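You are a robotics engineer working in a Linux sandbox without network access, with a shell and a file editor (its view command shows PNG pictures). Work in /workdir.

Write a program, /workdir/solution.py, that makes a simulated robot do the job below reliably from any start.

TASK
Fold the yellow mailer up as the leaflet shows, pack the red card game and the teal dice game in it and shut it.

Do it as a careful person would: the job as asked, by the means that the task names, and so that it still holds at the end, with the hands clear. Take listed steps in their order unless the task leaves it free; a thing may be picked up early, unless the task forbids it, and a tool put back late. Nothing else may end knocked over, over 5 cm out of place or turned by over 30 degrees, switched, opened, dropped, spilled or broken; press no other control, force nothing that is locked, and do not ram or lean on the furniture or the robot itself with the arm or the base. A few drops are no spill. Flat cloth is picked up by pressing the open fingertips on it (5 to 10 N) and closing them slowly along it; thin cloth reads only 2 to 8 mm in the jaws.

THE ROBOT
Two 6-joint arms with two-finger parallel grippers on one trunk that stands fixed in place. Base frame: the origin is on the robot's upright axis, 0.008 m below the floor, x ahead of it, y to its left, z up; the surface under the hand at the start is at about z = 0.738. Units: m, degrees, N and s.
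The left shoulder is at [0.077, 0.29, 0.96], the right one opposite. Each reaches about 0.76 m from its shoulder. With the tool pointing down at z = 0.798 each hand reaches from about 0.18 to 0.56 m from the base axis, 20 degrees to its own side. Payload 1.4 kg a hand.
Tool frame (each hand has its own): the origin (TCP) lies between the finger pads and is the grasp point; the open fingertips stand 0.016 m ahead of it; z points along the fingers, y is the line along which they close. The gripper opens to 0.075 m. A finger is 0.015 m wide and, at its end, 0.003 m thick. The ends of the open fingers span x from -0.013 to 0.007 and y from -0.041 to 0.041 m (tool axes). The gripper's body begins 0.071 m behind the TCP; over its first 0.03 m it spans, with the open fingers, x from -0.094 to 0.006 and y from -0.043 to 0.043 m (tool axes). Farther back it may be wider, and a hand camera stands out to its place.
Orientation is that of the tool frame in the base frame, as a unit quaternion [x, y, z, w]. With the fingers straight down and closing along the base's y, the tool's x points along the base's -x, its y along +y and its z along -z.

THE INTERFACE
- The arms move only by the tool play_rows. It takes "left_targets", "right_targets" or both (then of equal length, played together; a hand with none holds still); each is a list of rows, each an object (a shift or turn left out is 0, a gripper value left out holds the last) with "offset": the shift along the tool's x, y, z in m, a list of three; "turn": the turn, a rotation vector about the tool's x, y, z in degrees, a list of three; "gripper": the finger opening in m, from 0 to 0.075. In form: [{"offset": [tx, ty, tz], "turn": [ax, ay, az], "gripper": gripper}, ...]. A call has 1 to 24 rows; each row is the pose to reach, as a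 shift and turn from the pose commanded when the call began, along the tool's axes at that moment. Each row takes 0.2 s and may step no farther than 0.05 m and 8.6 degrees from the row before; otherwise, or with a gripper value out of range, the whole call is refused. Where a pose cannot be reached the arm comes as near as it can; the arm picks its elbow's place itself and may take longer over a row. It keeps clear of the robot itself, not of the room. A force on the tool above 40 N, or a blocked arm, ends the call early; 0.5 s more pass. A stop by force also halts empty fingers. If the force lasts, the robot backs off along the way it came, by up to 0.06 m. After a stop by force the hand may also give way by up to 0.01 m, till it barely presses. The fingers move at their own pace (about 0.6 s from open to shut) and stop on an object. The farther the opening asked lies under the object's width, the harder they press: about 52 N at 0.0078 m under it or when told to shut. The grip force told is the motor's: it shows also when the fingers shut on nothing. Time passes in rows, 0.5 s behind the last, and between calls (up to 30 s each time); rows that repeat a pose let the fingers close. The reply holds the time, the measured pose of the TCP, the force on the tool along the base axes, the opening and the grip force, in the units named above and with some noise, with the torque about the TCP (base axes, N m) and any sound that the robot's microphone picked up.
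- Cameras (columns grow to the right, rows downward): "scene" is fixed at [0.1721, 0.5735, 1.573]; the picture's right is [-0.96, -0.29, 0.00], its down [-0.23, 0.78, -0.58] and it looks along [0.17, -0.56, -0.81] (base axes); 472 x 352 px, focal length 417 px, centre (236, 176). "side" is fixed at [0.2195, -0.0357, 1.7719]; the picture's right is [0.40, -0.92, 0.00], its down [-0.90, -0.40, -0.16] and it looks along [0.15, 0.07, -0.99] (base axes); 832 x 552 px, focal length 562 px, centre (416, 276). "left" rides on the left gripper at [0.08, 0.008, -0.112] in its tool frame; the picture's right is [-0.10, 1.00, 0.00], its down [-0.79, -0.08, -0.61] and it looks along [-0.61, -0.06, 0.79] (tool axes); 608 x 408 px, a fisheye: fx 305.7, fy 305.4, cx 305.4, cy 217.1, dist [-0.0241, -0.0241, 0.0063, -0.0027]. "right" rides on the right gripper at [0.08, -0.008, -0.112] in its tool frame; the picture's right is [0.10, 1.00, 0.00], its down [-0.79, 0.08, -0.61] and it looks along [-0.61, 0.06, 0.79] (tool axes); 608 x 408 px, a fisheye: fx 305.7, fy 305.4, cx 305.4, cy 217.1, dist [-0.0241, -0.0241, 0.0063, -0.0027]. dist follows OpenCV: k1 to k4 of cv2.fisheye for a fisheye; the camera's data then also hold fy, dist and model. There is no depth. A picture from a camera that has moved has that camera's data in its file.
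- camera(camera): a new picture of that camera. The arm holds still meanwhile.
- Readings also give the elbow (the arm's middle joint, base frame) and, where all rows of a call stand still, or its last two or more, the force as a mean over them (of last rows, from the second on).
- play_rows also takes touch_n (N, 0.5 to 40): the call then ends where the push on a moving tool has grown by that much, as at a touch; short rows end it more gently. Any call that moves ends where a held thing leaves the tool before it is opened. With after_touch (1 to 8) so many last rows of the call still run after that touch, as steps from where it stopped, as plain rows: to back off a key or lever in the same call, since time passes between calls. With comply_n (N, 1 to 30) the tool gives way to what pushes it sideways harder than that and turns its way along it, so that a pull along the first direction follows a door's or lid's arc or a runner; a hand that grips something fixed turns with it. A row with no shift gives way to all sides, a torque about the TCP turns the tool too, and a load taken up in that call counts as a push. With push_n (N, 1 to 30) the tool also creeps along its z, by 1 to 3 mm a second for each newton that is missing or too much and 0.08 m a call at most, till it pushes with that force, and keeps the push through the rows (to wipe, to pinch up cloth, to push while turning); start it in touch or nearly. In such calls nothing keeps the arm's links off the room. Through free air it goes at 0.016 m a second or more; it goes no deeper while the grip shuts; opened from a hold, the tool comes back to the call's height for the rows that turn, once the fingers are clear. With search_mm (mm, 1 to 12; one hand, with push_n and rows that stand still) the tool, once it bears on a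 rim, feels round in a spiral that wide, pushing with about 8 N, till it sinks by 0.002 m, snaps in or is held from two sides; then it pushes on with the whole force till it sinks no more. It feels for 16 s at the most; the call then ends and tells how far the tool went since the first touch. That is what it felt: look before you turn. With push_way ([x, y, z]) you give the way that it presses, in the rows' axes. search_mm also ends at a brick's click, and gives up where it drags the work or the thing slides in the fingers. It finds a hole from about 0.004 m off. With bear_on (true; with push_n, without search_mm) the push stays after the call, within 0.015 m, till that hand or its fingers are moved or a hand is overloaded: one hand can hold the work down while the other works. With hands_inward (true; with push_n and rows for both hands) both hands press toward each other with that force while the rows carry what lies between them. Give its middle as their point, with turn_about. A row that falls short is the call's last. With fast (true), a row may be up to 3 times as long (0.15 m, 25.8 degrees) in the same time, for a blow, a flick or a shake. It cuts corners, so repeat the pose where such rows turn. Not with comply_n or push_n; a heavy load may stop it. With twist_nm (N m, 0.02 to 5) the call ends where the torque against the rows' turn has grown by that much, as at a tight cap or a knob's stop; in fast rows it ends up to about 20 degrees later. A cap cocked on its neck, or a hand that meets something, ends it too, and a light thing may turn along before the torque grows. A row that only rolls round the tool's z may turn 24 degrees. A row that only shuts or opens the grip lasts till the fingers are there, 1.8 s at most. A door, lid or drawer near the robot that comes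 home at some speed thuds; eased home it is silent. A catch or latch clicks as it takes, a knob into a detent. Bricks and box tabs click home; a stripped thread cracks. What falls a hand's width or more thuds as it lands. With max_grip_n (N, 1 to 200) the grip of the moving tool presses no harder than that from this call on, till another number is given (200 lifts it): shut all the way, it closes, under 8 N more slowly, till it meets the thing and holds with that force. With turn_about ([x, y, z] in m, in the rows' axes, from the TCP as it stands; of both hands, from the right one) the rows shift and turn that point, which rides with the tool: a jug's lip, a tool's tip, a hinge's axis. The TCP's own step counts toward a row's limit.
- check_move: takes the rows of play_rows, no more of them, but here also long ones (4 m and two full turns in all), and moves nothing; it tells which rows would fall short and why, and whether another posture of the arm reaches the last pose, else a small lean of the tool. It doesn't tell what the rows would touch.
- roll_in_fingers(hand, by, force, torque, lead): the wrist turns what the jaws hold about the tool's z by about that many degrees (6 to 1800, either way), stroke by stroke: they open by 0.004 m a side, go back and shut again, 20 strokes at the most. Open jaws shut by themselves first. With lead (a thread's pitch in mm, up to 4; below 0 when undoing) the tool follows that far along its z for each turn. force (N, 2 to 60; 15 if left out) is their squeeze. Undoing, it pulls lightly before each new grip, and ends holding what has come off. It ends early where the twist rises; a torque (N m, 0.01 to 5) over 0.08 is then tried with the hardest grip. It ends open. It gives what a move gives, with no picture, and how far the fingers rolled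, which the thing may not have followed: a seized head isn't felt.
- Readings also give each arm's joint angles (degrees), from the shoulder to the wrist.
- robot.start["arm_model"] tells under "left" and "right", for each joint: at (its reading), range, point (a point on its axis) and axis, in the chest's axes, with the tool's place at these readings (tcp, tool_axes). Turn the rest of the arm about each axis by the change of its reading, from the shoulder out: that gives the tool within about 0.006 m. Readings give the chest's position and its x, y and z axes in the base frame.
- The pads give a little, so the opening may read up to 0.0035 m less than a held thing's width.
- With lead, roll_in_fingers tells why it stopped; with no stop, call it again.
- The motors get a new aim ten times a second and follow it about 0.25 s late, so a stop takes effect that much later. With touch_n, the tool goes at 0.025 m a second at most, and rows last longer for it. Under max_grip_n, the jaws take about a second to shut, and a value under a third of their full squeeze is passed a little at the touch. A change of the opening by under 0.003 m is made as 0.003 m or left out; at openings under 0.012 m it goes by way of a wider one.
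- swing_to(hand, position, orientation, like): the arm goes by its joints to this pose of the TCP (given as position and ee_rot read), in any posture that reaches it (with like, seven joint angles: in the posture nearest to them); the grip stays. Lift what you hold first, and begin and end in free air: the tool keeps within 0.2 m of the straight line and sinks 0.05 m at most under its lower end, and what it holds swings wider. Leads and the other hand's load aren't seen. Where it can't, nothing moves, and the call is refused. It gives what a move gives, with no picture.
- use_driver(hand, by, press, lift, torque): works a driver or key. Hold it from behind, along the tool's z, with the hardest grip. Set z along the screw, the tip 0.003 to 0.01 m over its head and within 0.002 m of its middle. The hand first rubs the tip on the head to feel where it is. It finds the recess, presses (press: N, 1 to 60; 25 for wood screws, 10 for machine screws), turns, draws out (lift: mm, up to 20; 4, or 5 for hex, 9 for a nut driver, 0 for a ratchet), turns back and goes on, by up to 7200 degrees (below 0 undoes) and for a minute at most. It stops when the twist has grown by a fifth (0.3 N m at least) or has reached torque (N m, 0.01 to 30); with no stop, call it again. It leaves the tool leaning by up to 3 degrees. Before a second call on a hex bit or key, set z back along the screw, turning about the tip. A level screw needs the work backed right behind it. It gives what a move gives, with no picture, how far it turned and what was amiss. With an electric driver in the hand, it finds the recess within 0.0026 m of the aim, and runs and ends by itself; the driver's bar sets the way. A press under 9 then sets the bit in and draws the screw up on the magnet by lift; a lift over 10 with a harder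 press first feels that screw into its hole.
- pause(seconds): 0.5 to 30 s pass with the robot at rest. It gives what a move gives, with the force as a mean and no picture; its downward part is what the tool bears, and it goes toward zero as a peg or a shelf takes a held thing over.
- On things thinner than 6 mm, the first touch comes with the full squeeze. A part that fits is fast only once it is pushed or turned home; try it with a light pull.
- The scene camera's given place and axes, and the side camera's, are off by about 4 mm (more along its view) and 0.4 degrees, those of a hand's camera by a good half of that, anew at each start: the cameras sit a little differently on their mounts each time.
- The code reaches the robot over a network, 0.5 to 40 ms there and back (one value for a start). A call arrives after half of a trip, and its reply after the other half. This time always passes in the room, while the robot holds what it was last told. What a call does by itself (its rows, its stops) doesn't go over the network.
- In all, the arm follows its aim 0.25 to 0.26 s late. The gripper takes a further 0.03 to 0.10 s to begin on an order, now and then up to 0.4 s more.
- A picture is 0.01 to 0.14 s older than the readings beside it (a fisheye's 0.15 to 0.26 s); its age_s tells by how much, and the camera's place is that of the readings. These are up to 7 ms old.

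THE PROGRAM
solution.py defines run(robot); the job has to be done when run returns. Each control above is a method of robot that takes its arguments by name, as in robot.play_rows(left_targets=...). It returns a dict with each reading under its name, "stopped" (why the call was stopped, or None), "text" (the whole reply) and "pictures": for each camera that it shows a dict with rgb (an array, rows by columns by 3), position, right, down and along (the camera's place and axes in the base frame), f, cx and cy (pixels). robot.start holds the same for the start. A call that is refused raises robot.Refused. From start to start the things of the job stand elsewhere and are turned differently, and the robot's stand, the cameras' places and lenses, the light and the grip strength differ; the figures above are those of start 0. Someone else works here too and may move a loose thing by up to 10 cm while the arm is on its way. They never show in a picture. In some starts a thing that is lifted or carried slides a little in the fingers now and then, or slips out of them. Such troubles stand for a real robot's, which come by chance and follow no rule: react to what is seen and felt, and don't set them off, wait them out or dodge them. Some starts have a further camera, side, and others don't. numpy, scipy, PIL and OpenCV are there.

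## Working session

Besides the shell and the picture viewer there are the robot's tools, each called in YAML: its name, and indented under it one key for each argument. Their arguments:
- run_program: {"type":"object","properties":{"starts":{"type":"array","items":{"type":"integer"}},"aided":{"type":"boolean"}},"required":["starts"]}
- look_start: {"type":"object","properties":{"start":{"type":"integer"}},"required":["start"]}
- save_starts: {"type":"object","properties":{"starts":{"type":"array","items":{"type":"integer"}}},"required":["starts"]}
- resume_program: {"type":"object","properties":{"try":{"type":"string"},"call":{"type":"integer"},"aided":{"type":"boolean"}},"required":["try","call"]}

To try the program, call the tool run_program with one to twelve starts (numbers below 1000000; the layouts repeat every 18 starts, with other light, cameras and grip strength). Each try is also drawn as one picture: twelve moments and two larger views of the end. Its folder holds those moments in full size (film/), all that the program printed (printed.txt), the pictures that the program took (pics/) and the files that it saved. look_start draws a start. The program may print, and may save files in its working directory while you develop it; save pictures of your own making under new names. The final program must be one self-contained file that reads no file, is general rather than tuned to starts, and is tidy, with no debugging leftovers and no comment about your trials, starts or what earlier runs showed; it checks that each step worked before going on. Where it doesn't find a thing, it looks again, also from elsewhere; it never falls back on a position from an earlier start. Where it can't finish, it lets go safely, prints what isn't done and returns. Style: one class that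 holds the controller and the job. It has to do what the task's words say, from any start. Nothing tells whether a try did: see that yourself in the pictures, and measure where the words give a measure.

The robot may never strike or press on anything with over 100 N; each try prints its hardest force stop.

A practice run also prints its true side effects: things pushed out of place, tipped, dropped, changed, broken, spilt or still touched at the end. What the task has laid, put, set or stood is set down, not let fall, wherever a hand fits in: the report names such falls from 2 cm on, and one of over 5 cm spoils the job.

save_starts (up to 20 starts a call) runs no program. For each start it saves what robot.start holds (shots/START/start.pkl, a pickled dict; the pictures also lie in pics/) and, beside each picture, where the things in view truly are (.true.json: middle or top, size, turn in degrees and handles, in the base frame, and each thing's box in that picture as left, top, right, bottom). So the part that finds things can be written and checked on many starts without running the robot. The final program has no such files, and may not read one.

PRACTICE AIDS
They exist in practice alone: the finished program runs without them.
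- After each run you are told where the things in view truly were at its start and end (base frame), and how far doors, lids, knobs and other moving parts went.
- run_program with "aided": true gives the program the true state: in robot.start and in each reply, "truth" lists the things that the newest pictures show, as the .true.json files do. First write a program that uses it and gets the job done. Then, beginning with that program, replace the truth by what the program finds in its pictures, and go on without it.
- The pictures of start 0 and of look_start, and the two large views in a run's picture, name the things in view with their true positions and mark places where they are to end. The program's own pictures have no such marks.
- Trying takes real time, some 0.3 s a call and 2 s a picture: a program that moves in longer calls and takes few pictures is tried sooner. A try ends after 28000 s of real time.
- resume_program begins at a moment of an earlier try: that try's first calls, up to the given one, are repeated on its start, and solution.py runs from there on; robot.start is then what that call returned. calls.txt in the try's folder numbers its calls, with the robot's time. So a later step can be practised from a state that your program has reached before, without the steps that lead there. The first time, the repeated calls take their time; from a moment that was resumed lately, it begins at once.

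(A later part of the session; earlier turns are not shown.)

```bash
cd /workdir && cat src/p4_job.py
```

```text
    # ---- The job

    def find_blank(self):
        """Look down on the table from one place after another until the flat blank is found."""
        for side in HAND:
            self.swing(side, at(390, 150, 240, tilt=15, pitch=15, gap=OPEN))
        for ahead, across in ((390, 0), (450, 0), (390, 110), (390, -110)):
            self.state[:4] = 0, 0, TABLE_GUESS, 0
            self.go({side: [at(ahead, 140 + side * across, 230, tilt=15, pitch=15, gap=OPEN)] for side in HAND})
            views = dict(zip(HAND, self.snap(*HAND)))
            self.state = self.search_table(views.values(), self.state)
            sightings = [(side, self.sight_blank(view)) for side, view in views.items()]
            if all(one for _, one in sightings):
                self.fit_arms(sightings)
                return sightings
        raise RuntimeError('the flat mailer was not found')

    def calibrate(self):
        """View the flat blank from several sides to learn where each hand truly is."""
        for _ in range(3):
            sightings, views = self.find_blank(), {side: [] for side in HAND}
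            centre = [np.clip(self.state[0], 310, 390), np.clip(self.state[1], -70, 70), self.state[2]]
            for point in (at(130, 130, 110, 5, 20, 0, OPEN), at(60, 110, 100, 45, 25, -25, OPEN),
                          at(20, 140, 90, 10, 5, 65, OPEN), at(90, 110, 110, 60, 5, 75, OPEN),
                          at(10, 120, 70, 35, 15, 30, OPEN), at(110, 140, 80, 30, 0, -20, OPEN)):
                self.go({side: [waypoint_of(side, self.frame, tool_at(side, pose(origin=centre), point), OPEN)]
                         for side in HAND})
                for side, view in zip(HAND, self.snap(*HAND)):
                    views[side].append(view)
                    sightings.append((side, self.sight_blank(view)))
            sightings = [(side, one) for side, one in sightings if one]
            misfit = self.fit_arms(sightings, [(side, tip) for side in HAND for tip in self.sight_fingers(views[side])])
            if len(sightings) >= 12 and misfit.max() < 4:
                return
        raise RuntimeError('the hands could not be calibrated on the blank')

    def hold(self, side, point=at(25, 20, CARD, 38, 20, 90)):
        """Pin the mailer to the table, by the middle of its floor unless another place is given."""
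        self.pin = standing(point) + pushing(w=-20)
        self.hover({side: self.pin})
        self.land({side: self.pin})

    def park(self, side):
        aside = tool_at(side, pose(origin=[0, self.state[1] / 2, self.state[2]]), at(360, 280, 150, 25, 10, 60))
        self.go({side: [waypoint_of(side, self.frame, aside, OPEN)]}, step=40)

    def nick(self, side, anchor, width, angle):
        """Get a panel off the table: one finger stands on its crease, the other nips its edge and carries it up."""
        def rocked(by):
            return np.r_[turned(anchor, anchor[:3], axis, by)[:8], anchor[8:]]

        axis, lean = Y if anchor[7] > 0 else X, -3.4
        anchor = standing(anchor) + at(0, 0, 0, gap=min(width + 8, OPEN), force=(3, -3 * (anchor[3] > 0), -18))
        self.park(-side)
        self.hover({side: rocked(lean)})
        self.land({side: rocked(lean)})
        propped = difference(*(tool_at(LEFT, np.eye(4), point) for point in (self.where(side), rocked(lean))))[3:] @ axis
        lean += np.clip(propped - 0.8, 0, 2)
        self.go({side: [rocked(lean)]})
        self.play({side: [(self.command[side], width - 4)] * 2}, max_grip_n=15)
        anchor[:2], anchor[6] = self.where(side, anchor[7])[:2], self.read_gap(side)
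        self.gap[side] = anchor[6]
        self.go({side: [rocked(lean)]})
        self.grip(15, side)
        self.go({side: [rocked(angle / 2), rocked(angle)]}, step=5)
        self.wait(2.5)
        self.go({side: [rocked(16)]})
        self.gripping.clear()
        self.go({side: [unloaded(rocked(16)) + at(0, 0, 0, gap=12)]}, max_grip_n=200)
        self.rise(side, height=50)

    def slide(self, goal):
        """Drag the mailer to another place and turn (x, y, yaw), with the fingertips on its side walls."""
        flat = at(25 if self.angle('back') < 60 else 0, 120, CARD, 28, 0, 75, force=-9 * Z)
        presses = {side: standing(flat + at(0, 0, 0, pitch=-side * self.state[3] / 3))
                   for side in HAND if self.angle('outer', side) < 80}
        if presses:
            self.hover(presses)
            self.land(presses)
        for side in HAND.keys() - presses:
            self.hold_rim(side, 9)
        grips = {side: np.r_[self.where(side)[:2], self.target(side)[2:]] for side in HAND}
        self.state[[0, 1, 3]] = goal
        ends = {side: grip + pushing(*2.9 * unit((grip - self.where(side))[:2])) for side, grip in grips.items()}
        for _ in range(4):
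            self.go({side: [np.r_[self.target(side)[:8], end[8:]], end] for side, end in ends.items()}, step=8)
            ways = {side: (grip - self.where(side))[:2] for side, grip in grips.items()}
            if max(map(np.linalg.norm, ways.values())) < 4:
                break
            ends = {side: ends[side] + pushing(*np.clip(0.1 * way, -0.8, 0.8)) for side, way in ways.items()}
        self.go({side: [np.r_[self.where(side)[:2], grip[2:]]] for side, grip in grips.items()})
        self.rise(*HAND, out=14)

    def make_room(self, ahead, *sides):
        """Bring the mailer this far ahead, in reach of both hands and with these sides well clear of the games."""
        def cost(place):
            x, y, yaw = place
            total = ((x - ahead) / 13) ** 2 + (y / 45) ** 2 + ((yaw - y / 12) / 5) ** 2
            for game in self.games.values():
                corners = (carry(game['pose'], CUBE * game['size']) - [x, y, 0]) @ turn(Z, yaw)
                side = LEFT if game['pose'][1, 3] > self.state[1] else RIGHT
                if self.angle('outer', side) < 80:
                    total += (max(SIDE_TIP + (42 if side in sides else 10) - (side * corners[:, 1]).min(), 0) / 6) ** 2
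            return total

        for _ in range(3):
            goal = min(((ahead, y, y / 12) for y in range(-130, 131, 5)), key=cost)
            if cost(self.state[[0, 1, 3]]) < cost(goal) + 1.5:
                return
            self.attempt(self.slide, goal)
            self.look()

    def lift_lid(self, side):
        """With a finger under the wing that has been bent up, raise the lid and the back wall a first time."""
        def under(a):
            return swung(fork + at(0, 0, 0, pitch=-18 * ramp(a, 30, 90), force=(0, -0.5, 2.2 * ramp(a, 0, 25))), 'back', a, 0.3)

        fork = standing(at(195, 103, 1.5, 57, 20, gap=50, finger=1))
        self.hold(-side, at(16, 30, CARD, 42, np.interp(self.state[0], (260, 360), (6, 20)), 90))
        self.hover({side: fork + at(0, 37, 0)}, 50)
        self.go({side: [fork + at(0, 37, 14), fork + at(0, 35, 1), fork + pushing(v=-1)]}, step=8)
        self.bend(side, under, 0, 92, 36, 22)
        self.go({side: [self.target(side, 1) + at(-12, 55, 16)]}, step=15)
        self.rise(-side)

    def crease_back(self, side):
        """Raise the lid, pinch it and press the back wall far over the floor while the lid leans away."""
        def under(a, across=80.0):
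            radius, tilt, gap = blend(a, {45: (112, 68, 70), 82: (100, 60, 34)})
            force = np.interp(a, (rest, rest + 45), (0, 210)) / radius * Z
            return swung(at(HALF_DEPTH + radius, across, -4 * ramp(-a, -90, -45), tilt, 0, a, gap, 1, force), 'back', a)

        def pinched(a, lean=None, gap=CARD, out=0.0):
            lean = np.interp(a, (90, 108, 163), (90, 102, 96)) if lean is None else lean
            ahead, down = blend(a, {90: (2.5, 6), 115: (3, 11), 135: (2.5, 11), 151: (2, 18), 163: (2, 20)})
            point = at(HALF_DEPTH, 80 + out, 101.5 + 0.58 * out, 60, 0, 90, gap)
            point = swung(swung(swung(point, 'back', -90, 1), 'lid', lean - a, 1), 'back', a, 1)
            return point + at(0, 0, higher, force=(-ahead, 0, -down))

        rest, higher = self.angle('back') + 0.43 * self.angle('lid'), 0.0
        self.hold(-side, at(20, 186, CARD, 38, 0, 90, OPEN))
        self.hover({side: under(rest - 8, 165)})
        self.go({side: [under(rest - 8, 165), under(rest - 8)]}, step=15)
        if not self.bend(side, under, rest - 8, 82, stride=22):
            raise RuntimeError('the back wall would not rise')
        self.go({side: [unloaded(pinched(90, gap=34))]})
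        self.grip(40, side)
        if self.read_gap(side) < 1.2:
            raise RuntimeError('the lid was missed')
        self.go({side: [pinched(90), pinched(102)]}, step=7)
        higher = self.where(side)[2] - pinched(102)[2]
        self.bend(side, pinched, 102, 163, stride=10, dwell=1.5)
        self.go({side: [unloaded(pinched(a, 60 + a / 4)) for a in (150, 135, 120, 108)]}, step=10)
        self.gripping.clear()
        self.go({side: [unloaded(pinched(92, 72, 55, out)) for out in (0, 95)]}, step=12)
        self.rise(-side)

    def crease_front(self, side):
        """Bend the front wall so far over the floor that it springs back to upright."""
        def against(a):
            upright = ramp(a, 15, 85)
            effort = np.interp(a, (rest, rest + 25, 128, 140), (0, 4, 4, 12))
            force = effort * (Z + X * np.tan(np.radians(np.clip(85 - a, 12, 55))))
            point = swung(at(-123 + 8 * upright, 28, -3 * upright, 45, 12, 90, force=force), 'front', a)
            return point + at(-4, 0, -3) * (1 - upright)

        rest = max(self.angle('front'), 11)
        self.hold(-side, at(38, 34, CARD, 42, 11, 90))
        self.hover({side: against(rest) + at(-14, 0, 0)})
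        self.go({side: [against(rest) + at(-14, 0, 14), against(rest) + at(-10, 0, 0), against(rest)]}, step=10)
        self.bend(side, against, rest, 146, 78, 10, dwell=5)
        self.go({side: [self.target(side) + at(-10, 0, 40)]})
        self.rise(-side)

    def crease_back_ear(self, side):
        """Bend a back ear far in, in two strokes, so that it stays along the floor's edge."""
        def against(a):
            flat = at(78, EAR_HINGE + 46, -5, force=1.5 * ramp(a, rest, rest + 15) * Z)
            return swung(swung(flat, 'back ear', a), 'back', 85) + at(13 * ramp(rest - a, 5, 25) * (rest < 0), 0, 0)

        rest = self.angle('back ear', side)
        self.hold(-side)
        if rest < 40:
            self.stroke(side, lambda a: against(a) + at(0, 0, 0, *blend(a, {-50: (46, 1), 0: (44, -5), 45: (50, -3), 100: (48, 30)})),
                        rest - 25, 105, 50)
            rest = 50
        self.stroke(side, lambda a: against(a) + at(0, 0, 0, np.interp(a, (90, 150), (38, 45)), 22, 90), rest - 20, 170, 70)
        self.square(side, 'back')

    def crease_front_ear(self, side):
        """Bend a front ear far in with one finger, while the other one backs the wall."""
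        def against(a):
            flat = at(-79 - 5 * ramp(a, 20, 80), EAR_HINGE + 45, -3.5, force=1.5 * ramp(a, rest, rest + 15) * Z)
            point = swung(swung(flat, 'front ear', a), 'front', 87)
            gap = max(point[0] + np.interp(a, (100, 140), (80, 69)), 0)
            tilt, pitch = blend(a, {10: (34, 16), 65: (45, 7), 160: (47, 3)})
            return point + at(3 - 6 * ramp(a, 0, 180), 0, 0, tilt, pitch, 90, gap, 1)

        rest = self.angle('front ear', side)
        self.hold(-side)
        self.stroke(side, against, rest - 28, 170, 65)
        self.square(side, 'front')

    def stroke(self, side, path, first, last, back):
        """Reach in from the side, bend a panel along its path, and leave outward and upward."""
        def outside(point, up):
            return unloaded(point) + at(0, 172 - point[1], up)

        self.hover({side: outside(path(first), 0)})
        self.go({side: [outside(path(first), 15), path(first)]}, step=12)
        self.bend(side, path, first, last, back, 16)
        self.go({side: [outside(self.target(side), 30), outside(self.target(side), 55)]})

    def square(self, side, wall):
        """Push the front or back wall upright again after the work on its ear has left it leaning out."""
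        point = at(-102, 66, -4, 45, 12, 90) if wall == 'front' else at(97, 78, -6, 66, -3)
        if self.angle('outer', -side) < 80:
            self.stroke(side, lambda a: swung(point + pushing(w=1.8 * ramp(a, 70, 88)), wall, a), 52, 94, 68)
        self.rise(-side, height=80)

    def roll_wall(self, side):
        """Raise a side wall, roll its inner half over the ears and seat its tabs.

        The wall's narrow top has to fold fully for the tabs to go in. So past upright the finger presses
        close to it and pulls along; a wall that has sprung back first has its top pressed down.
        """
        def against(a):
            outer, top, place, tilt, pitch, push, pull = blend(a, {
                10: (0, 0, 206, 38, 0, 0.5, -0.5), 55: (16, 6, 197, 54, 0, 1.2, -0.9),
                110: (62, 8, 179, 45, 15, 1.7, -1.3), 132: (86, 8, 174, 37, 20, 2.2, -1.3),
                146: (90, 15, 174, 30, 24, 5, 2), 190: (90, 55, 174, 15, 26, 6, 3),
                232: (90, 97, 176, 5, 26, 5, 4), 250: (90, 97, 198, 0, 26, 3.2, 2)})
            point = at(-4, place, -3, force=(0, pull, push))
            point = swung(swung(swung(point, 'inner', a - outer - top), 'top', top), 'outer', outer)
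            return point + at(0, 0, 0, tilt, pitch, 0, 31 * ramp(a, 45, 100), -1)

        def astride(a):
            point = against(a)
            return np.r_[point[:6], max((101 - point[1]) / np.cos(np.radians(point[3])), 24), point[7:]]

        rest = self.angle('outer', side)
        self.hold(-side)
        if rest < 25:
            under = standing(np.r_[-4, 205, 1, against(10)[3:]])
            self.hover({side: under + at(0, 23, 0)}, 50)
            self.go({side: [under + at(0, 23, 14), under + at(0, 22, 0), under + pushing(v=-0.5)]}, step=8)
            rolled = self.steer(side, map(against, (25, 45, 65, 85, 105, 118, 124, 125))) and self.bend(side, against, 132, 250, stride=7)
        else:
            behind = at(-4, 141, -3, 55, 15, 0, 55, 1, force=2 * Z)
            self.hover({side: swung(behind, 'outer', rest - 20)})
            self.go({side: [unloaded(swung(behind, 'outer', rest - 20))]}, step=12)
            self.bend(side, lambda a: swung(behind, 'outer', a), rest - 20, 88)
            rolled = self.bend(side, astride, np.clip(85 + self.angle('top', side) + self.angle('inner', side), 150, 200), 250, stride=7)
        if not rolled:
            raise RuntimeError('a side wall would not roll over')
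        self.seat_tabs(side)
        self.rise(-side, height=80)

    def seat_tabs(self, side):
        """Pinch the rolled wall flat, then ease the pinch and stroke out and down, so that the tabs drop into their slots."""
        self.clicks, pinch = 0, at(self.where(side)[0], 90, 19, 0, 24)
        self.go({side: [pinch + at(0, 0, 0, gap=self.gap[side])]})
        for gap in (9.8, 10.6, 9.5):
            with contextlib.suppress(RuntimeError):
                self.jaws(gap - 3.2, side)
                self.jaws(gap, side)
                self.go({side: [pinch + at(0, 0, -depth, gap=gap, force=(0, 7.5, -depth)) for depth in (0, 13)],
                         -side: [self.pin + pushing(v=5)]}, step=6)
            self.go({side: [pinch + at(0, 0, -9, gap=gap)], -side: [self.pin]})
            if self.clicks:
                break
            self.go({side: [pinch + at(0, 0, 0, gap=16)]})
        self.jaws(30, side)
        self.go({side: [at(-30, 88, 80, 0, 26, 0, 30), at(-40, 150, 110, 15, 20, 0, 30)]}, step=12)

    def press_tabs(self, side):
        """Press on the top of a wall that stands, until its tabs have clicked home."""
        if self.clicks < 2:
            self.hold_rim(side, 12)
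            for _ in range(3):
                if self.clicks < 2:
                    self.go({side: [self.target(side, -1) + pushing(w=-5)]}, step=6)
            self.rise(side, height=25, out=10)

    def pinch(self, side, grasp, lid):
        """Take a flap of the lid between the pads, and bring the lid to this angle. grasp is for an upright lid."""
        held = turned(grasp, *LID_CREASE, lid)
        entry = np.r_[turned(grasp, *LID_CREASE, self.angle('lid'))[:3], held[3:]]
        self.go({side: [withdrawn(entry, 110, 70), withdrawn(entry, 60, 70)]})
        self.go({side: [withdrawn(entry, 0, 70)]}, step=12)
        self.grip(45, side)
        if self.read_gap(side) < 1.2:
            raise RuntimeError('a flap of the lid was missed')
        self.go({side: [held]}, step=10)
        self.state[FOLD['lid']] = lid

    def let_go(self, side, gap=40.0, distance=70.0):
        self.jaws(gap, side)
        self.go({side: [withdrawn(self.target(side), distance)]}, step=15)

    def crease_wing(self, side):
        """Turn a wing in, then squeeze it almost flat against the lid, so that it springs back to square."""
        def against(a):
            point = turned(at(67, 120, 137, 68, 0, 90, force=-3.5 * ramp(a, 48, 105) * X), *WING_CREASE, a, 0)
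            gap = np.interp(a, (95, 130), (78, 69)) - point[0]
            return turned(np.r_[point[:6], max(gap, 26), -1, 0, point[9:]], *LID_CREASE, -4)

        tuck, wing = at(64, 48, 203, 65, 0, 90, CARD, force=-2 * Z), at(64, 96, 133, 60, 0, 90, CARD)
        rest = self.angle('wing', side)
        self.pinch(-side, tuck + at(0, 0, 0, pitch=2, yaw=4), -4)
        if rest < 42:
            self.pinch(side, turned(wing, *WING_CREASE, rest), -4)
            self.go({side: [turned(turned(wing, *WING_CREASE, a), *LID_CREASE, -4) for a in (45, 70, 90, 108, 85, 62)]})
            self.let_go(side)
        self.go({side: [withdrawn(against(20), 45) - at(30, 0, 0), withdrawn(against(20), 30), against(20)]})
        wipe = [against(a) for a in range(30, 151, 10)]
        self.go({side: wipe, -side: [self.target(-side) + pushing(v=point[9]) for point in wipe]}, step=7)
        self.jaws(10, side)
        self.jaws(OPEN, side)
        free = turned(at(72, 55, 137, 68, 0, 90, OPEN, 1), *LID_CREASE, -4)
        self.go({side: [free, withdrawn(free, 110)]}, step=15)
        self.go({-side: [unloaded(turned(tuck, *LID_CREASE, -15, 0.6))]}, step=10)
        self.let_go(-side)

    def hold_rim(self, side, force=17.0):
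        """Pin the tray by the top of a side wall: the lower finger feels for the wall, the upper one presses."""
        rim = at(-15, 88, 71, 72, 8, 0, 20, -1)
        self.go({side: [rim + at(0, 55, 30), rim + at(0, 20, 0)]})
        self.settle(side)
        self.go({side: [rim, rim + at(0, 0, -7), rim + at(0, 0, -7, force=-force * Z)]}, step=6)

    def crease_tuck(self, side):
        """Turn the tuck flap forward while the lid leans back under it."""
        tuck = at(64, -12, 203, 55, 0, 90, CARD)
        self.hold_rim(-side)
        self.pinch(side, tuck, 0)
        self.go({side: [turned(turned(tuck, *TUCK_CREASE, a), *LID_CREASE, lid)
                        for a, lid in ((30, -6), (60, -18), (85, -28), (105, -38), (128, -48), (100, -36), (76, -22))]})
        self.let_go(side)
        self.rise(-side, height=25, out=10)

    def shut_lid(self, side):
        """Draw the lid down by its tuck, pinch that in with the fingers astride its crease, and press the lid home."""
        def on_lid(lid, press):
            return turned(at(HALF_DEPTH + 2, -38, HEIGHT + 83, 25, 0, 90, 0, 1, -press * X), *LID_CREASE, lid, 0)

        def on_tuck(lid, tuck, astride=False):
            normal = (40 * ramp(tuck, rest - 2, rest + 4) + 2.5 * max(tuck - rest, 0)) / 32
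            lever, across = polar(LID_LENGTH, tuck)
            torque = 190 * ramp(lid, start - 10, start + 45) * (normal > 0) - normal * (32 + lever)
            point = at(HALF_DEPTH + 2, -38, HEIGHT + LID_LENGTH + 36 - 4 * ramp(lid, 0, 45),
                       force=(-normal, 0, 0 if astride else torque / across))
            point = turned(turned(point, *TUCK_CREASE, tuck, 0), *LID_CREASE, lid, 0)
            if not astride:
                return point + at(0, 0, 0, *blend(lid, {0: (42, 22), 25: (34, 22), 55: (25, 5)}), 90, 58, -1)
            other = on_lid(lid, max(torque, 0) / 83)
            span, _, climb = (other - point)[:3] / [1, 1, np.cos(np.radians(25))]
            return point + at(0, 0, 0, 25, np.degrees(np.arctan2(climb, span)), 90, np.hypot(span, climb), -1, other[8:])

        rest, start = self.angle('tuck'), self.angle('lid')
        self.hold_rim(-side)
        above = on_tuck(start, rest - 30)
        self.go({side: [above + at(-20, 150, 30), above + at(0, 0, 25), above]})
        self.settle(side, within=2)
        course = [on_tuck(start, rest)] + [on_tuck(lid, rest + 20) for lid in np.arange(54, start + 2, -8)[::-1]]
        course += [on_tuck(*angles, True) for angles in ((55, 92), (55, 102), (56, 112), (58, 120), (62, 122), (66, 122), (70, 120))]
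        if not self.steer(side, course):
            raise RuntimeError('the tuck could not be steered in')
        for lid, press, pitch, gap in ((72, 3.5, 10, 52), (80, 4.5, 0, OPEN), (90, 5, 0, OPEN), (90, 13, 0, OPEN)):
            self.go({side: [on_lid(lid, press) + at(0, 0, 0, pitch=pitch, gap=gap)]}, step=6)
        self.rise(side, height=110)
        self.rise(-side, out=10)

    def grasp_for(self, side, game):
        """The waypoint at which a hand takes a game across its narrow way, with its wrist least twisted."""
        options = []
        for half in (0, 180):
            lying = game['pose'] @ pose(turn(Z, half))
            options.append(tool_at(side, lying, at(0, 0, max(5 - game['size'][2] / 2, game['size'][2] / 2 - 19), pitch=28)))
        return waypoint_of(side, self.frame, min(options, key=lambda tool: abs(arm_joints(side, tool)[5] + 10)), OPEN)

    def pack(self, colour):
        """Take a game, looking at it again on the way, and set it down in its half of the tray."""
        self.find_games(colour)
        game = self.games[colour]
        side = LEFT if game['pose'][1, 3] > self.state[1] else RIGHT
        taken = [carry(np.linalg.inv(self.frame), self.games[other]['pose'][:3, 3])[1] for other in self.packed - {colour}]
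        half = -np.sign(taken[0]) if taken else side
        self.park(-side)
        for _ in range(4):
            self.hover({side: self.grasp_for(side, game)}, 70 + game['size'][2])
            game, before = self.sight_game(*self.snap(side), colour), game
            if game is None:
                raise RuntimeError('a game is no longer where it was')
            if np.linalg.norm(game['pose'][:3, 3] - before['pose'][:3, 3]) < 8:
                break
        grasp = self.grasp_for(side, game)
        self.go({side: [grasp + at(0, 0, 35)]}, step=15)
        self.settle(side, within=2)
        self.go({side: [grasp]}, step=8)
        if self.where(side)[2] > grasp[2] + 9:
            raise RuntimeError('the fingers came down on a game')
        self.grip(14, side)
        grasp[6] = self.read_gap(side)
        bed = at(4, 33 * half * side, grasp[2] + CARD, 0, 28, 0, grasp[6])
        beside = np.r_[-15, np.clip(grasp[1], bed[1], 190), bed[2] + 75, (grasp[3:] + 2 * bed[3:]) / 3]
        for point in (grasp + at(0, 0, 78), beside, bed + at(-4, 0, 75), bed + at(-4, 0, 40), bed + at(0, 0, 6)):
            if abs(self.read_gap(side) - game['size'][1]) > 7:
                raise RuntimeError('a game is not in the fingers')
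            self.go({side: [point]}, step=12)
            self.settle(side, within=3)
        self.go({side: [bed, bed + pushing(w=-3), bed]}, step=5)
        self.jaws(bed[6] + 11, side)
        self.rise(side, height=85)

    def check_games(self):
        """Look into the tray, and note which games lie flat in it, clear of the wings' and the tuck's way."""
        self.park(-self.near)
        view, = self.take_views({self.near: carry(self.frame, [(-90, 35 * self.near, 265), (5, 0, 20)])})
        self.park(self.near)
        for colour in GAMES:
            game = self.sight_game(view, colour)
            self.packed.discard(colour)
            if game:
                self.games[colour] = game
                if game['size'][2] < HEIGHT - CARD and self.in_tray(carry(game['pose'], CUBE * game['size']) - self.frame[:3, 0] * 6, 4):
                    self.packed.add(colour)

    def insist(self, what, done, action, expected):
        """Do a step and look at what came of it, until done(tries so far) is true."""
        for tries in range(6):
            if done(tries):
                return
            self.attempt(action)
            self.look(expected)
            if what in GAMES:
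                self.check_games()
        if not done(6):
            raise RuntimeError(f'no success with {what}')

    def fold(self, least, expected, action, *arguments):
        """Repeat an action until the first of the expected folds has reached the least angle, or nearly so after many tries."""
        name = next(iter(expected))
        self.insist(name, lambda tries: self.state[FOLD[name]] >= least * (1 - 0.05 * ramp(tries, 1, 3)),
                    lambda: action(*arguments), expected)

    def raise_ends(self):
        """Raise the front and back walls.

        The flat blank reaches from the table's edge almost to the leaflet. So it is pushed farther back only once
        its lid is up, and its front edge is nipped well inside or beyond the table's edge.
        """
        start = self.state[0]
        self.ahead = max(385, start - 52)
        if start > 415:
            self.make_room(self.ahead, *HAND)
        side = LEFT if carry(self.frame, [230, 0, 0])[1] > 0 else RIGHT
        for _ in range(3):
            if self.angle('back') < 22:
                self.fold(10, {('wing', side): 17}, self.nick, side, at(197, 75, CARD, pitch=36, finger=-1), 57, 42)
                self.fold(22, {'back': 33, 'lid': 0, ('wing', side): 19}, self.lift_lid, side)
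        self.make_room(max(392, start + 45) if start < 415 else min(self.ahead, start - 32), *HAND)
        near = self.near
        self.fold(9, {'front': 17}, self.nick, near, at(-56, 50, CARD, 24, 0, 90, finger=1), 67, 44)
        self.make_room(self.ahead, *HAND)
        self.fold(82, {'front': 88, ('front ear', LEFT): -19, ('front ear', RIGHT): -19}, self.crease_front, -near)
        self.fold(84, {'back': 86, 'lid': -26, ('back ear', LEFT): -37, ('back ear', RIGHT): -37, ('wing', near): 7},
                  self.crease_back, near)

    def raise_sides(self):
        for side in HAND:
            self.fold(9, {('inner', side): 18}, self.nick, side, at(-10, 149, CARD, pitch=17, finger=-1), 66, 44)
        near = self.near
        for side in (-near, near):
            self.make_room(self.ahead, side)
            self.fold(76, {('back ear', side): 87, 'back': 88, 'lid': -26}, self.crease_back_ear, side)
            self.fold(76, {('front ear', side): 87, 'front': 88}, self.crease_front_ear, side)
            self.fold(80, {(name, side): LATCHED[name] for name in ('outer', 'top', 'inner')}, self.roll_wall, side)
            self.attempt(self.press_tabs, side)

    def pack_games(self):
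        self.make_room(self.ahead)
        for colour in GAMES:
            self.insist(colour, lambda _: colour in self.packed, lambda: self.pack(colour), {})

    def close(self):
        for side in HAND:
            self.fold(76, {('wing', side): 88, 'lid': -18, 'tuck': 6}, self.crease_wing, side)
        near = self.near
        self.fold(45, {'tuck': 62, 'lid': -20}, self.crease_tuck, near)
        self.fold(80, {'lid': 90, 'tuck': 90}, self.shut_lid, near)


    def survey(self):
        self.calibrate()
        self.find_games(*GAMES)
        self.look()

    def run(self):
        steps = {'finding the things': self.survey, 'raising the front and back walls': self.raise_ends,
                 'rolling the side walls': self.raise_sides, 'packing the games': self.pack_games, 'shutting the lid': self.close}
        for done, step in enumerate(steps.values()):
            try:
                step()
            except (RuntimeError, self.robot.Refused) as trouble:
                self.back_off()
                print(f'Gave up: {trouble}. Not done: {", ".join(list(steps)[done:])}.')
                return
        print('The mailer is folded, packed and shut.')
```

```bash
cd /workdir && cat src/p3_vis.py
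```

```text
    # ---- Seeing the mailer

    def snap(self, *sides):
        """Pictures from these hands, once the arms have rested for longer than a picture is old."""
        self.wait(0.5)
        for side in sides:
            self.learn_lag(side, 0.25)
        return [self.shoot(side) for side in sides]

    def shoot(self, side):
        """A picture from a hand camera, with its corrected pose, its yellow parts and the robot masked out."""
        lens = self.robot.camera(camera=HAND[side])['pictures'][HAND[side]]
        given = pose(np.c_[lens['right'], lens['down'], lens['along']], 1000 * np.asarray(lens['position']))
        given[:3, :3] = Rotation.from_matrix(given[:3, :3]).as_matrix()
        mount = np.linalg.inv(self.read_tool(side)) @ given
        view = {'lens': lens, 'mount': mount, 'joints': self.read_joints(side),
                'pose': self.tool(side) @ nudged(mount, self.error[side][11:])}
        red, green, blue = cv2.split(cv2.GaussianBlur(lens['rgb'].astype(np.float32), (0, 0), 0.8) + 4)
        view['red'] = (red - green) / np.sqrt(red) * (green - blue < 0.22 * (red - blue)) * (blue < 0.9 * red)
        view['teal'] = (green - red) / np.sqrt(green) * (np.abs(blue - green) < 0.8 * (green - red))
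        view['yellow'] = ramp(1 - blue / green, 0.4, 0.52) * ramp(green / red, 0.55, 0.63)
        view['chroma'] = green - blue
        view['shade'] = np.log(red + green)
        view['hidden'] = self.robot_mask(view, side)
        return view

    def robot_mask(self, view, owner):
        """Where the hands and the other arm stand in a hand camera's picture, or its lens shows nothing."""
        lens = view['lens']
        mask = np.ones(lens['rgb'].shape[:2], np.uint8)
        cv2.circle(mask, (int(lens['cx']), int(lens['cy'])), int(0.94 * lens['f']), 0, -1)
        for side in HAND:
            parts = hand_parts(side, self.read_gap(side))
            parts = [carry(self.tool(side), part) for part in (parts[:-1] if side == owner else parts)]
            if side != owner:
                joints = arm_chain(side, self.read_joints(side))[1]
                joints.append(joints[-1] + 85 * unit((joints[-1] - joints[0]) * [1, 1, 0]))
                around = 52 * np.r_[np.eye(3), -np.eye(3)]
                parts += [np.r_[a + around, b + around] for a, b in zip(joints, joints[1:])]
            for part in parts:
                points = (part[:, None] + part[None]).reshape(-1, 3) / 2
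                points = points[unit(points - view['pose'][:3, 3]) @ view['pose'][:3, 2] > 0.1]
                if len(points):
                    cv2.fillConvexPoly(mask, cv2.convexHull(project(view, points).astype(np.int32)), 1)
        return cv2.dilate(mask, np.ones((17, 17), np.uint8)).astype(np.float32)

    @staticmethod
    def visible_rims(view, poses, chosen=slice(None)):
        """The samples of the panels' rims that should show as edges in a view."""
        panel, eye = RIM_PANEL[chosen], view['pose'][:3, 3]
        axes = poses[panel, :3, :3]
        place = np.einsum('nij,nj->ni', axes, RIM_PLACE[chosen]) + poses[panel, :3, 3]
        outward, face = np.einsum('nij,nj->ni', axes, RIM_OUTWARD[chosen]), axes[:, :, 2]
        across = unit(np.cross(place - eye, np.cross(face, outward)))
        across *= np.sign((across * outward).sum(1, keepdims=True))
        distance = np.linalg.norm(place - eye, axis=1)
        inner, inner_reach = first_hit(poses, eye, unit(place - 2 * across - eye))
        outer, outer_reach = first_hit(poses, eye, unit(place + 3.5 * across - eye))
        parallel = np.abs((poses[outer, :3, 2] * face).sum(1)) > 0.9
        keep = (inner == panel) & ((outer < 0) | (~parallel & (outer_reach > distance - 8)))
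        place = place + face * np.sign(((eye - place) * face).sum(1, keepdims=True)) * CARD / 2
        pixel = project(view, place)
        keep &= sample(view['hidden'], pixel, 1.0) < 0.5
        place, across, pixel = place[keep], across[keep], pixel[keep]
        along = unit(project(view, place + np.cross(face, outward)[keep]) - pixel)
        normal = along[:, ::-1] * [1, -1]
        scale = ((project(view, place + across) - pixel) * normal).sum(1)
        return {'panel': panel[keep], 'place': place, 'across': across, 'pixel': pixel, 'scale': np.abs(scale),
                'normal': normal * np.sign(scale)[:, None], 'outline': outer[keep] < 0}

    @staticmethod
    def edge_strength(view, rims, span):
        """How much like the expected edge the picture looks at each half pixel across each rim sample."""
        offsets = np.arange(-span - 3, span + 3.1, 0.5)
        pixels = rims['pixel'][:, None] + offsets[:, None] * rims['normal'][:, None]
        yellow, chroma, shade = (sample(view[key], pixels) for key in ('yellow', 'chroma', 'shade'))
        seen = sample(view['hidden'], pixels, 1.0) < 0.5
        inside, outside = yellow[:, :-12], yellow[:, 12:]
        drop = (chroma[:, 3:-9] - chroma[:, 9:-3]) / (np.maximum(chroma, 0).max(1, keepdims=True) + 10)
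        outline = np.maximum(drop, 0) * inside * (1 - outside)
        inner = np.tanh(5 * np.abs(shade[:, 3:-9] - shade[:, 9:-3])) * inside * outside
        return offsets[6:-6], np.where(rims['outline'][:, None], outline, inner) * seen[:, :-12] * seen[:, 12:]

    def align(self, views, state, spread, slack, spans, chosen=slice(None)):
        """Fit the mailer's state, and the views' poses, to the edges in the pictures.

        spread and slack say how far the state and a view's pose may be off; spans are the pixels searched
        in each pass. Gives the state, and for each view its fitted pose, that pose's weight and the rims.
        """
        free = np.flatnonzero(spread)
        prior = 1 / np.r_[spread[free], np.tile(slack, len(views))] ** 2
        change, fitted, results = np.zeros(len(prior)), state.copy(), []
        for span in spans:
            poses, pivots, axes = panel_poses(fitted)
            rows, misses, weights, results = [], [], [], []
            for k, view in enumerate(views):
                own = slice(len(free) + 6 * k, len(free) + 6 * k + 6)
                view = dict(view, pose=nudged(view['pose'], change[own]))
                rims = self.visible_rims(view, poses, chosen)
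                offsets, strength = self.edge_strength(view, rims, span)
                best = (strength * np.exp(-0.5 * (offsets / span) ** 2)).argmax(1)
                near = strength ** 2 * (np.abs(offsets - offsets[best][:, None]) < 1.1) + 1e-12
                rims['miss'] = near @ offsets / near.sum(1)
                rims['found'] = strength[np.arange(len(best)), best] > 0.25
                push = rims['across'] * rims['scale'][:, None]
                swings = np.radians(np.einsum('npi,ni->np', np.cross(axes, rims['place'][:, None] - pivots), push))
                row = np.zeros((len(push), len(prior)))
                row[:, :len(free)] = np.c_[push, swings * MOVED_BY[rims['panel']]][:, free]
                row[:, own] = -np.c_[push, np.radians(np.cross(rims['place'] - view['pose'][:3, 3], push))]
                rows.append(row)
                misses.append(rims['miss'])
                weights.append(rims['found'] * np.where(rims['outline'], 0.5, 0.1))
                results.append({'own': own, 'rims': rims})
            rows, misses, weights = np.vstack(rows), np.concatenate(misses), np.concatenate(weights)
            step = np.zeros(len(prior))
            for width in span * np.array([0.6, 0.4, 0.25, 0.25]):
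                weighted = rows.T * weights / (1 + ((misses - rows @ step) / width) ** 2) ** 2 * min(1, 5 / span)
                step = np.linalg.solve(weighted @ rows + np.diag(prior), weighted @ misses - prior * change)
            change += step
            fitted[free] = state[free] + change[:len(free)]
            for view, result in zip(views, results):
                own = result['own']
                result.update(pose=nudged(view['pose'], change[own]), weight=weighted[own] @ rows[:, own])
        return fitted, results

    @staticmethod
    def agreement(results, panels=None, within=1.5):
        """The share of the expected edge samples that lie on an edge in the pictures, and their number."""
        hits = []
        for rims in (result['rims'] for result in results):
            counted = rims['outline'] if panels is None else np.isin(rims['panel'], [NAMES.index(p) for p in panels])
            hits += list((rims['found'] & (np.abs(rims['miss']) < within))[counted])
        return sum(hits) / max(len(hits), 1), sum(hits)

    def evidence(self, views, state, chosen=slice(None)):
        """How many more of the chosen rim samples lie on an edge in the pictures than beside one."""
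        poses, total = panel_poses(state)[0], 0.0
        for view in views:
            rims = self.visible_rims(view, poses, chosen)
            offsets, strength = self.edge_strength(view, rims, 3)
            found = ramp((strength * np.exp(-0.5 * (offsets / 3) ** 2)).max(1), 0.1, 0.4)
            total += np.where(rims['outline'], found - 0.55, 0.6 * (found - 0.45)).sum()
        return total

    def search_near(self, views, state, chosen):
        """Shift and turn the mailer to where the pictures are yellow inside its outline and not outside."""
        shifts = np.stack(np.meshgrid(*[np.arange(-126, 127, 7.0)] * 2, [0.0]), -1).reshape(-1, 1, 3)
        yaws, centre = np.arange(-44, 45, 4), state[:3]
        scores = np.zeros((len(yaws), len(shifts)))
        for view in views:
            rims = self.visible_rims(dict(view, hidden=0 * view['hidden']), panel_poses(state)[0], chosen)
            place, across = (rims[key][rims['outline']][::3] for key in ('place', 'across'))
            yellow = cv2.GaussianBlur((view['yellow'] - 0.5) * (1 - view['hidden']), (0, 0), 2.5)
            for score, yaw in zip(scores, yaws):
                for way in (1, -1):
                    points = (place - 7 * way * across - centre) @ turn(Z, -yaw) + centre
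                    score += way * sample(yellow, project(view, points + shifts)).sum(1)
        best, found = np.unravel_index(scores.argmax(), scores.shape), state.copy()
        found[:4] += np.r_[shifts[best[1], 0], yaws[best[0]]]
        return found

    def measure(self, views, expected):
        """The mailer's state in these views, and how well it fits them. expected has the folds that were worked on."""
        hoped, spread = self.state.copy(), np.r_[20, 20, 0, 8, np.zeros(len(FOLD))]
        hoped[[FOLD[name] for name in expected]] = list(expected.values())
        moved = {name: MOVED_BY[RIM_PANEL, NAMES.index(name)] for name in NAMES if name in expected}
        still = ~np.any([np.zeros(len(RIM_PANEL)), *moved.values()], 0)
        state, results = self.align(views, hoped, spread, VIEW_SLACK, (25, 16, 10, 6, 4, 3), still)
        if self.agreement(results)[0] < 0.7:
            other = self.align(views, self.search_near(views, hoped, still), spread, VIEW_SLACK, (10, 6, 4, 3), still)
            state, results = max((state, results), other, key=lambda fit: self.agreement(fit[1])[1])
        fitted = [dict(view, pose=result['pose']) for view, result in zip(views, results)]
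        if expected:
            state = max((state + (hoped - self.state) * share for share in np.linspace(0, -1, 16)),
                        key=lambda trial: self.evidence(fitted, trial, ~still))
        for name, chosen in moved.items():
            ends, fold = sorted((self.state[FOLD[name]], expected[name])), np.eye(len(state))[FOLD[name]]
            changes = [0] if 'top' in name else np.arange(ends[0] - (90 if 'ear' in name[0] else 45), ends[1] + 36, 3.0) - state[FOLD[name]]
            state += fold * max(changes, key=lambda by: self.evidence(fitted, state + by * fold, chosen) - abs(by) / 15)
        spread[4:] = [6 if name in expected else 2.5 for name in FOLD]
        state, results = self.align(views, state, spread, VIEW_SLACK, (8, 6, 4, 3, 3))
        return state, self.agreement(results)[0]

    def patches(self, view, colour):
        """Patches of a game's colour and size, as points at its mid height; ever paler ones, since glare bleaches it."""
        grid = np.stack(np.meshgrid(np.arange(100, 800, 1.5), np.arange(-700, 700, 1.5), [self.state[2] + 12]), -1)[:, :, 0]
        strength = sample(view[colour] * (1 - view['hidden']), project(view, grid))
        for least in (4.8, 3.6, 2.6, 1.8):
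            mask = cv2.morphologyEx((strength > least).astype(np.uint8), cv2.MORPH_CLOSE, np.ones((5, 5)))
            _, blobs, stats, _ = cv2.connectedComponentsWithStats(cv2.morphologyEx(mask, cv2.MORPH_OPEN, np.ones((3, 3))))
            yield from (grid[blobs == k] for k, area in enumerate(stats[:, cv2.CC_STAT_AREA]) if 400 < area < 6000)

    def sight_game(self, view, colour):
        """A game's pose, its size as it lies and the misfit of its outline in mm; None if the view doesn't show it."""
        def misfit(x, size):
            corners = carry(pose(turn(Z, x[2]), [x[0], x[1], floor + size[2] / 2]), CUBE * size) - eye
            shadow = eye + corners * (rim[0, 2] - eye[2]) / corners[:, 2:]
            beyond = (shadow @ ways.T).max(0) - (rim * ways).sum(1) - 1.5
            return np.where(covered, np.minimum(beyond, 0), beyond)

        eye, fits = view['pose'][:3, 3], []
        ways = np.c_[np.transpose(polar(1, np.arange(0, 360, 10))), np.zeros(36)]
        for points in self.patches(view, colour):
            rim = points[(points @ ways.T).argmax(0)]
            outside = rim + 6 * ways - eye
            covered = sample(view['hidden'], project(view, eye + outside), 1.0) > 0.1
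            covered |= first_hit(panel_poses(self.state)[0], eye, unit(outside))[1] < np.linalg.norm(outside, axis=1)
            floor = self.state[2] + CARD * self.in_tray(points.mean(0))
            for order, doubt in (((0, 1, 2), 0), ((0, 2, 1), 1), ((1, 2, 0), 1.5)):
                size = np.take(GAMES[colour], order)
                for yaw in (0, 60, 120):
                    fit = least_squares(misfit, [*points.mean(0)[:2], yaw], method='lm', args=(size,), ftol=1e-3)
                    fits.append({'pose': pose(turn(Z, fit.x[2]), [*fit.x[:2], floor + size[2] / 2]), 'size': size,
                                 'misfit': np.sqrt(2 * fit.cost / len(ways)) + doubt + 6 * covered.mean()})
        return min((fit for fit in fits if fit['misfit'] < 6), key=lambda fit: fit['misfit'], default=None)

    def in_tray(self, points, margin=0.0):
        local = carry(np.linalg.inv(self.frame), points)[..., :2]
        return bool(np.all(np.abs(local) < np.array([HALF_DEPTH, WING_HINGE]) - margin))

    def search_table(self, views, state):
        """Place the mailer, folded as in state, where the pictures show yellow over the table."""
        cell = 6.0
        grid = np.stack(np.meshgrid(np.arange(-200, 1000, cell), np.arange(-750, 750, cell), [state[2]],
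                                    indexing='ij'), -1)[:, :, 0]
        evidence = np.zeros(grid.shape[:2], np.float32)
        for view in views:
            pixels = project(view, grid)
            evidence += (2 * sample(view['yellow'], pixels) - 1) * (sample(view['hidden'], pixels, 1.0) < 0.5)
        patch = np.stack(np.meshgrid(*[np.arange(-52, 53) * cell] * 2, [0.0], indexing='ij'), -1)[:, :, 0]
        best, found = -np.inf, state.copy()
        for yaw in range(-180, 180, 3):
            flat = np.clip(patch @ turn(Z, yaw) * 2 + 640, 0, 1279).astype(int)
            shape = (CHART[flat[..., 0], flat[..., 1]] >= 0).astype(np.float32)
            _, score, _, (column, row) = cv2.minMaxLoc(cv2.matchTemplate(evidence, shape, cv2.TM_CCORR))
            if score > best:
                best, found[:3], found[3] = score, grid[row + 52, column + 52], yaw
        return found

    def sight_blank(self, view):
        """The camera's pose as the flat blank's outline tells it, or None if that outline isn't seen."""
        _, results = self.align([view], self.state, np.zeros(len(self.state)), np.r_[25, 25, 25, 5, 5, 5],
                                (45, 45, 35, 25, 18, 12, 8, 5, 3, 3))
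        share, count = self.agreement(results)
        if share < 0.6 or count < 70:
            return None
        floor = np.diag([0.7, 0.7, 0.7, 0.17, 0.17, 0.17]) ** 2
        doubt = np.linalg.inv(results[0]['weight'] + 1e-6 * np.eye(6)) + floor
        return {'joints': view['joints'], 'mount': view['mount'], 'weight': np.linalg.cholesky(np.linalg.inv(doubt)).T,
                'seen': np.linalg.inv(self.frame) @ results[0]['pose']}

    @staticmethod
    def sight_fingers(views):
        """A corner of each open fingertip, and the pixel where it shows in the hand's own pictures."""
        zoom, view, found = 4, dict(views[0], pose=views[0]['mount']), []
        chroma = np.mean([one['chroma'] for one in views], 0)
        for jaw in (1, -1):
            outline = np.array([(6, 37.7, 16), (6, 40.4, 16), (6, 43.8, -6), (-27, 37.8, -6), (-5, 37.8, 16)])
            pixels = project(view, outline * [1, jaw, 1])
            shape = np.ones((24 * zoom, 28 * zoom), np.float32)
            cv2.fillPoly(shape, [np.round((pixels - pixels[0] + [14, 8]) * zoom).astype(np.int32)], 0)
            window = cv2.resize(cv2.getRectSubPix(chroma, (80, 80), pixels[0].tolist()), None, fx=zoom, fy=zoom)
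            _, score, _, place = cv2.minMaxLoc(cv2.matchTemplate(window, shape, cv2.TM_CCOEFF_NORMED))
            if score > 0.85:
                found.append((view, outline[0] * [1, jaw, 1], pixels[0] + (np.array(place) + 0.5) / zoom - [26, 32]))
        return found

    def fit_arms(self, sightings, fingertips=()):
        """Find both arms' errors and the blank's place from the cameras' poses over the blank."""
        def unpack(x):
            return {side: ARM_ERROR + part * ARM_SPREAD for side, part in zip(HAND, np.split(x[4:], 2))}

        def misfit(x):
            error, frame, out = unpack(x), mailer_frame(x), [x[4:]]
            for side, (view, corner, pixel) in fingertips:
                out.append((project(dict(view, pose=nudged(view['mount'], error[side][11:])), corner) - pixel) / 0.5)
            for side, one in sightings:
                camera = true_tool(side, one['joints'], error[side]) @ nudged(one['mount'], error[side][11:])
                out.append(one['weight'] @ difference(camera, frame @ one['seen']))
            return np.concatenate(out)

        start = np.concatenate([self.state[:4]] + [(self.error[side] - ARM_ERROR) / ARM_SPREAD for side in HAND])
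        result = least_squares(misfit, start, method='lm', ftol=1e-4)
        self.state[:4], self.error = result.x[:4], unpack(result.x)
        return np.sqrt(np.mean(result.fun[-6 * len(sightings):].reshape(-1, 6) ** 2, axis=1))

    def take_views(self, sights):
        """Bring each hand's camera to an eye point, facing a subject (both in the base frame), and take pictures."""
        paths = {}
        for side, sight in sights.items():
            clear = unloaded(self.target(side))
            clear[1:3] = np.maximum(clear[1:3], 110)
            paths[side] = [clear, viewpoint(*carry(np.linalg.inv(self.frame), sight) * [1, side, 1])]
        with contextlib.suppress(RuntimeError):
            self.go(paths, step=40)
        if self.astray:
            for side in HAND:
                self.swing(side, self.target(side))
            self.astray = False
        return self.snap(*sights)

    def look(self, expected=None):
        """Measure the mailer anew, also from elsewhere if it isn't as expected."""
        expected, views = expected or {}, []
        x, y, table = self.state[:3]
        poses = panel_poses(self.state)[0][RIM_PANEL]
        middle = (np.einsum('nij,nj->ni', poses[:, :3, :3], RIM_PLACE) + poses[:, :3, 3]).mean(0)
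        before, beside, above = (max(x - 135, 245), 240), (x - 5, 280), (x - 40, 200)
        for eyes in ((before, beside), (beside, before), (above, above)):
            views += self.take_views({side: ([ahead, y / 2 + side * across, table + 285], middle)
                                      for side, (ahead, across) in zip(HAND, eyes)})
            state, agreement = self.measure(views, expected)
            for side in HAND:
                if state[FOLD['outer', side]] > 80:
                    state[[FOLD[name, side] for name in LATCHED]] = list(LATCHED.values())
            surprise = max((abs(state[FOLD[name]] - angle) for name, angle in expected.items()), default=0)
            if agreement > 0.62 and (surprise < 25 or len(views) > 2):
                self.state = state
                return views
        raise RuntimeError('the mailer was not recognised')

    def find_games(self, *colours):
        """Look over the table, beginning where the games were last seen, until each of these is found."""
        table = self.state[2]
        known = [self.games.pop(colour)['pose'][:3, 3] for colour in colours if colour in self.games]
        spots = [(x, abs(y)) for x, y, _ in known] + [(480, 320), (400, 420), (560, 400), (520, 200), (420, 60)]
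        for x, y in spots:
            for view in self.take_views({side: ([max(x - 130, 260), side * (y + 290) / 2, table + 290], [x, side * y, table])
                                         for side in HAND}):
                for colour in colours:
                    seen = [game for game in (self.sight_game(view, colour), self.games.get(colour)) if game]
                    if seen:
                        self.games[colour] = min(seen, key=lambda game: game['misfit'])
            if all(colour in self.games and self.games[colour]['misfit'] < 3.5 for colour in colours):
                return
        if not all(colour in self.games for colour in colours):
            raise RuntimeError('a game was not found')
```

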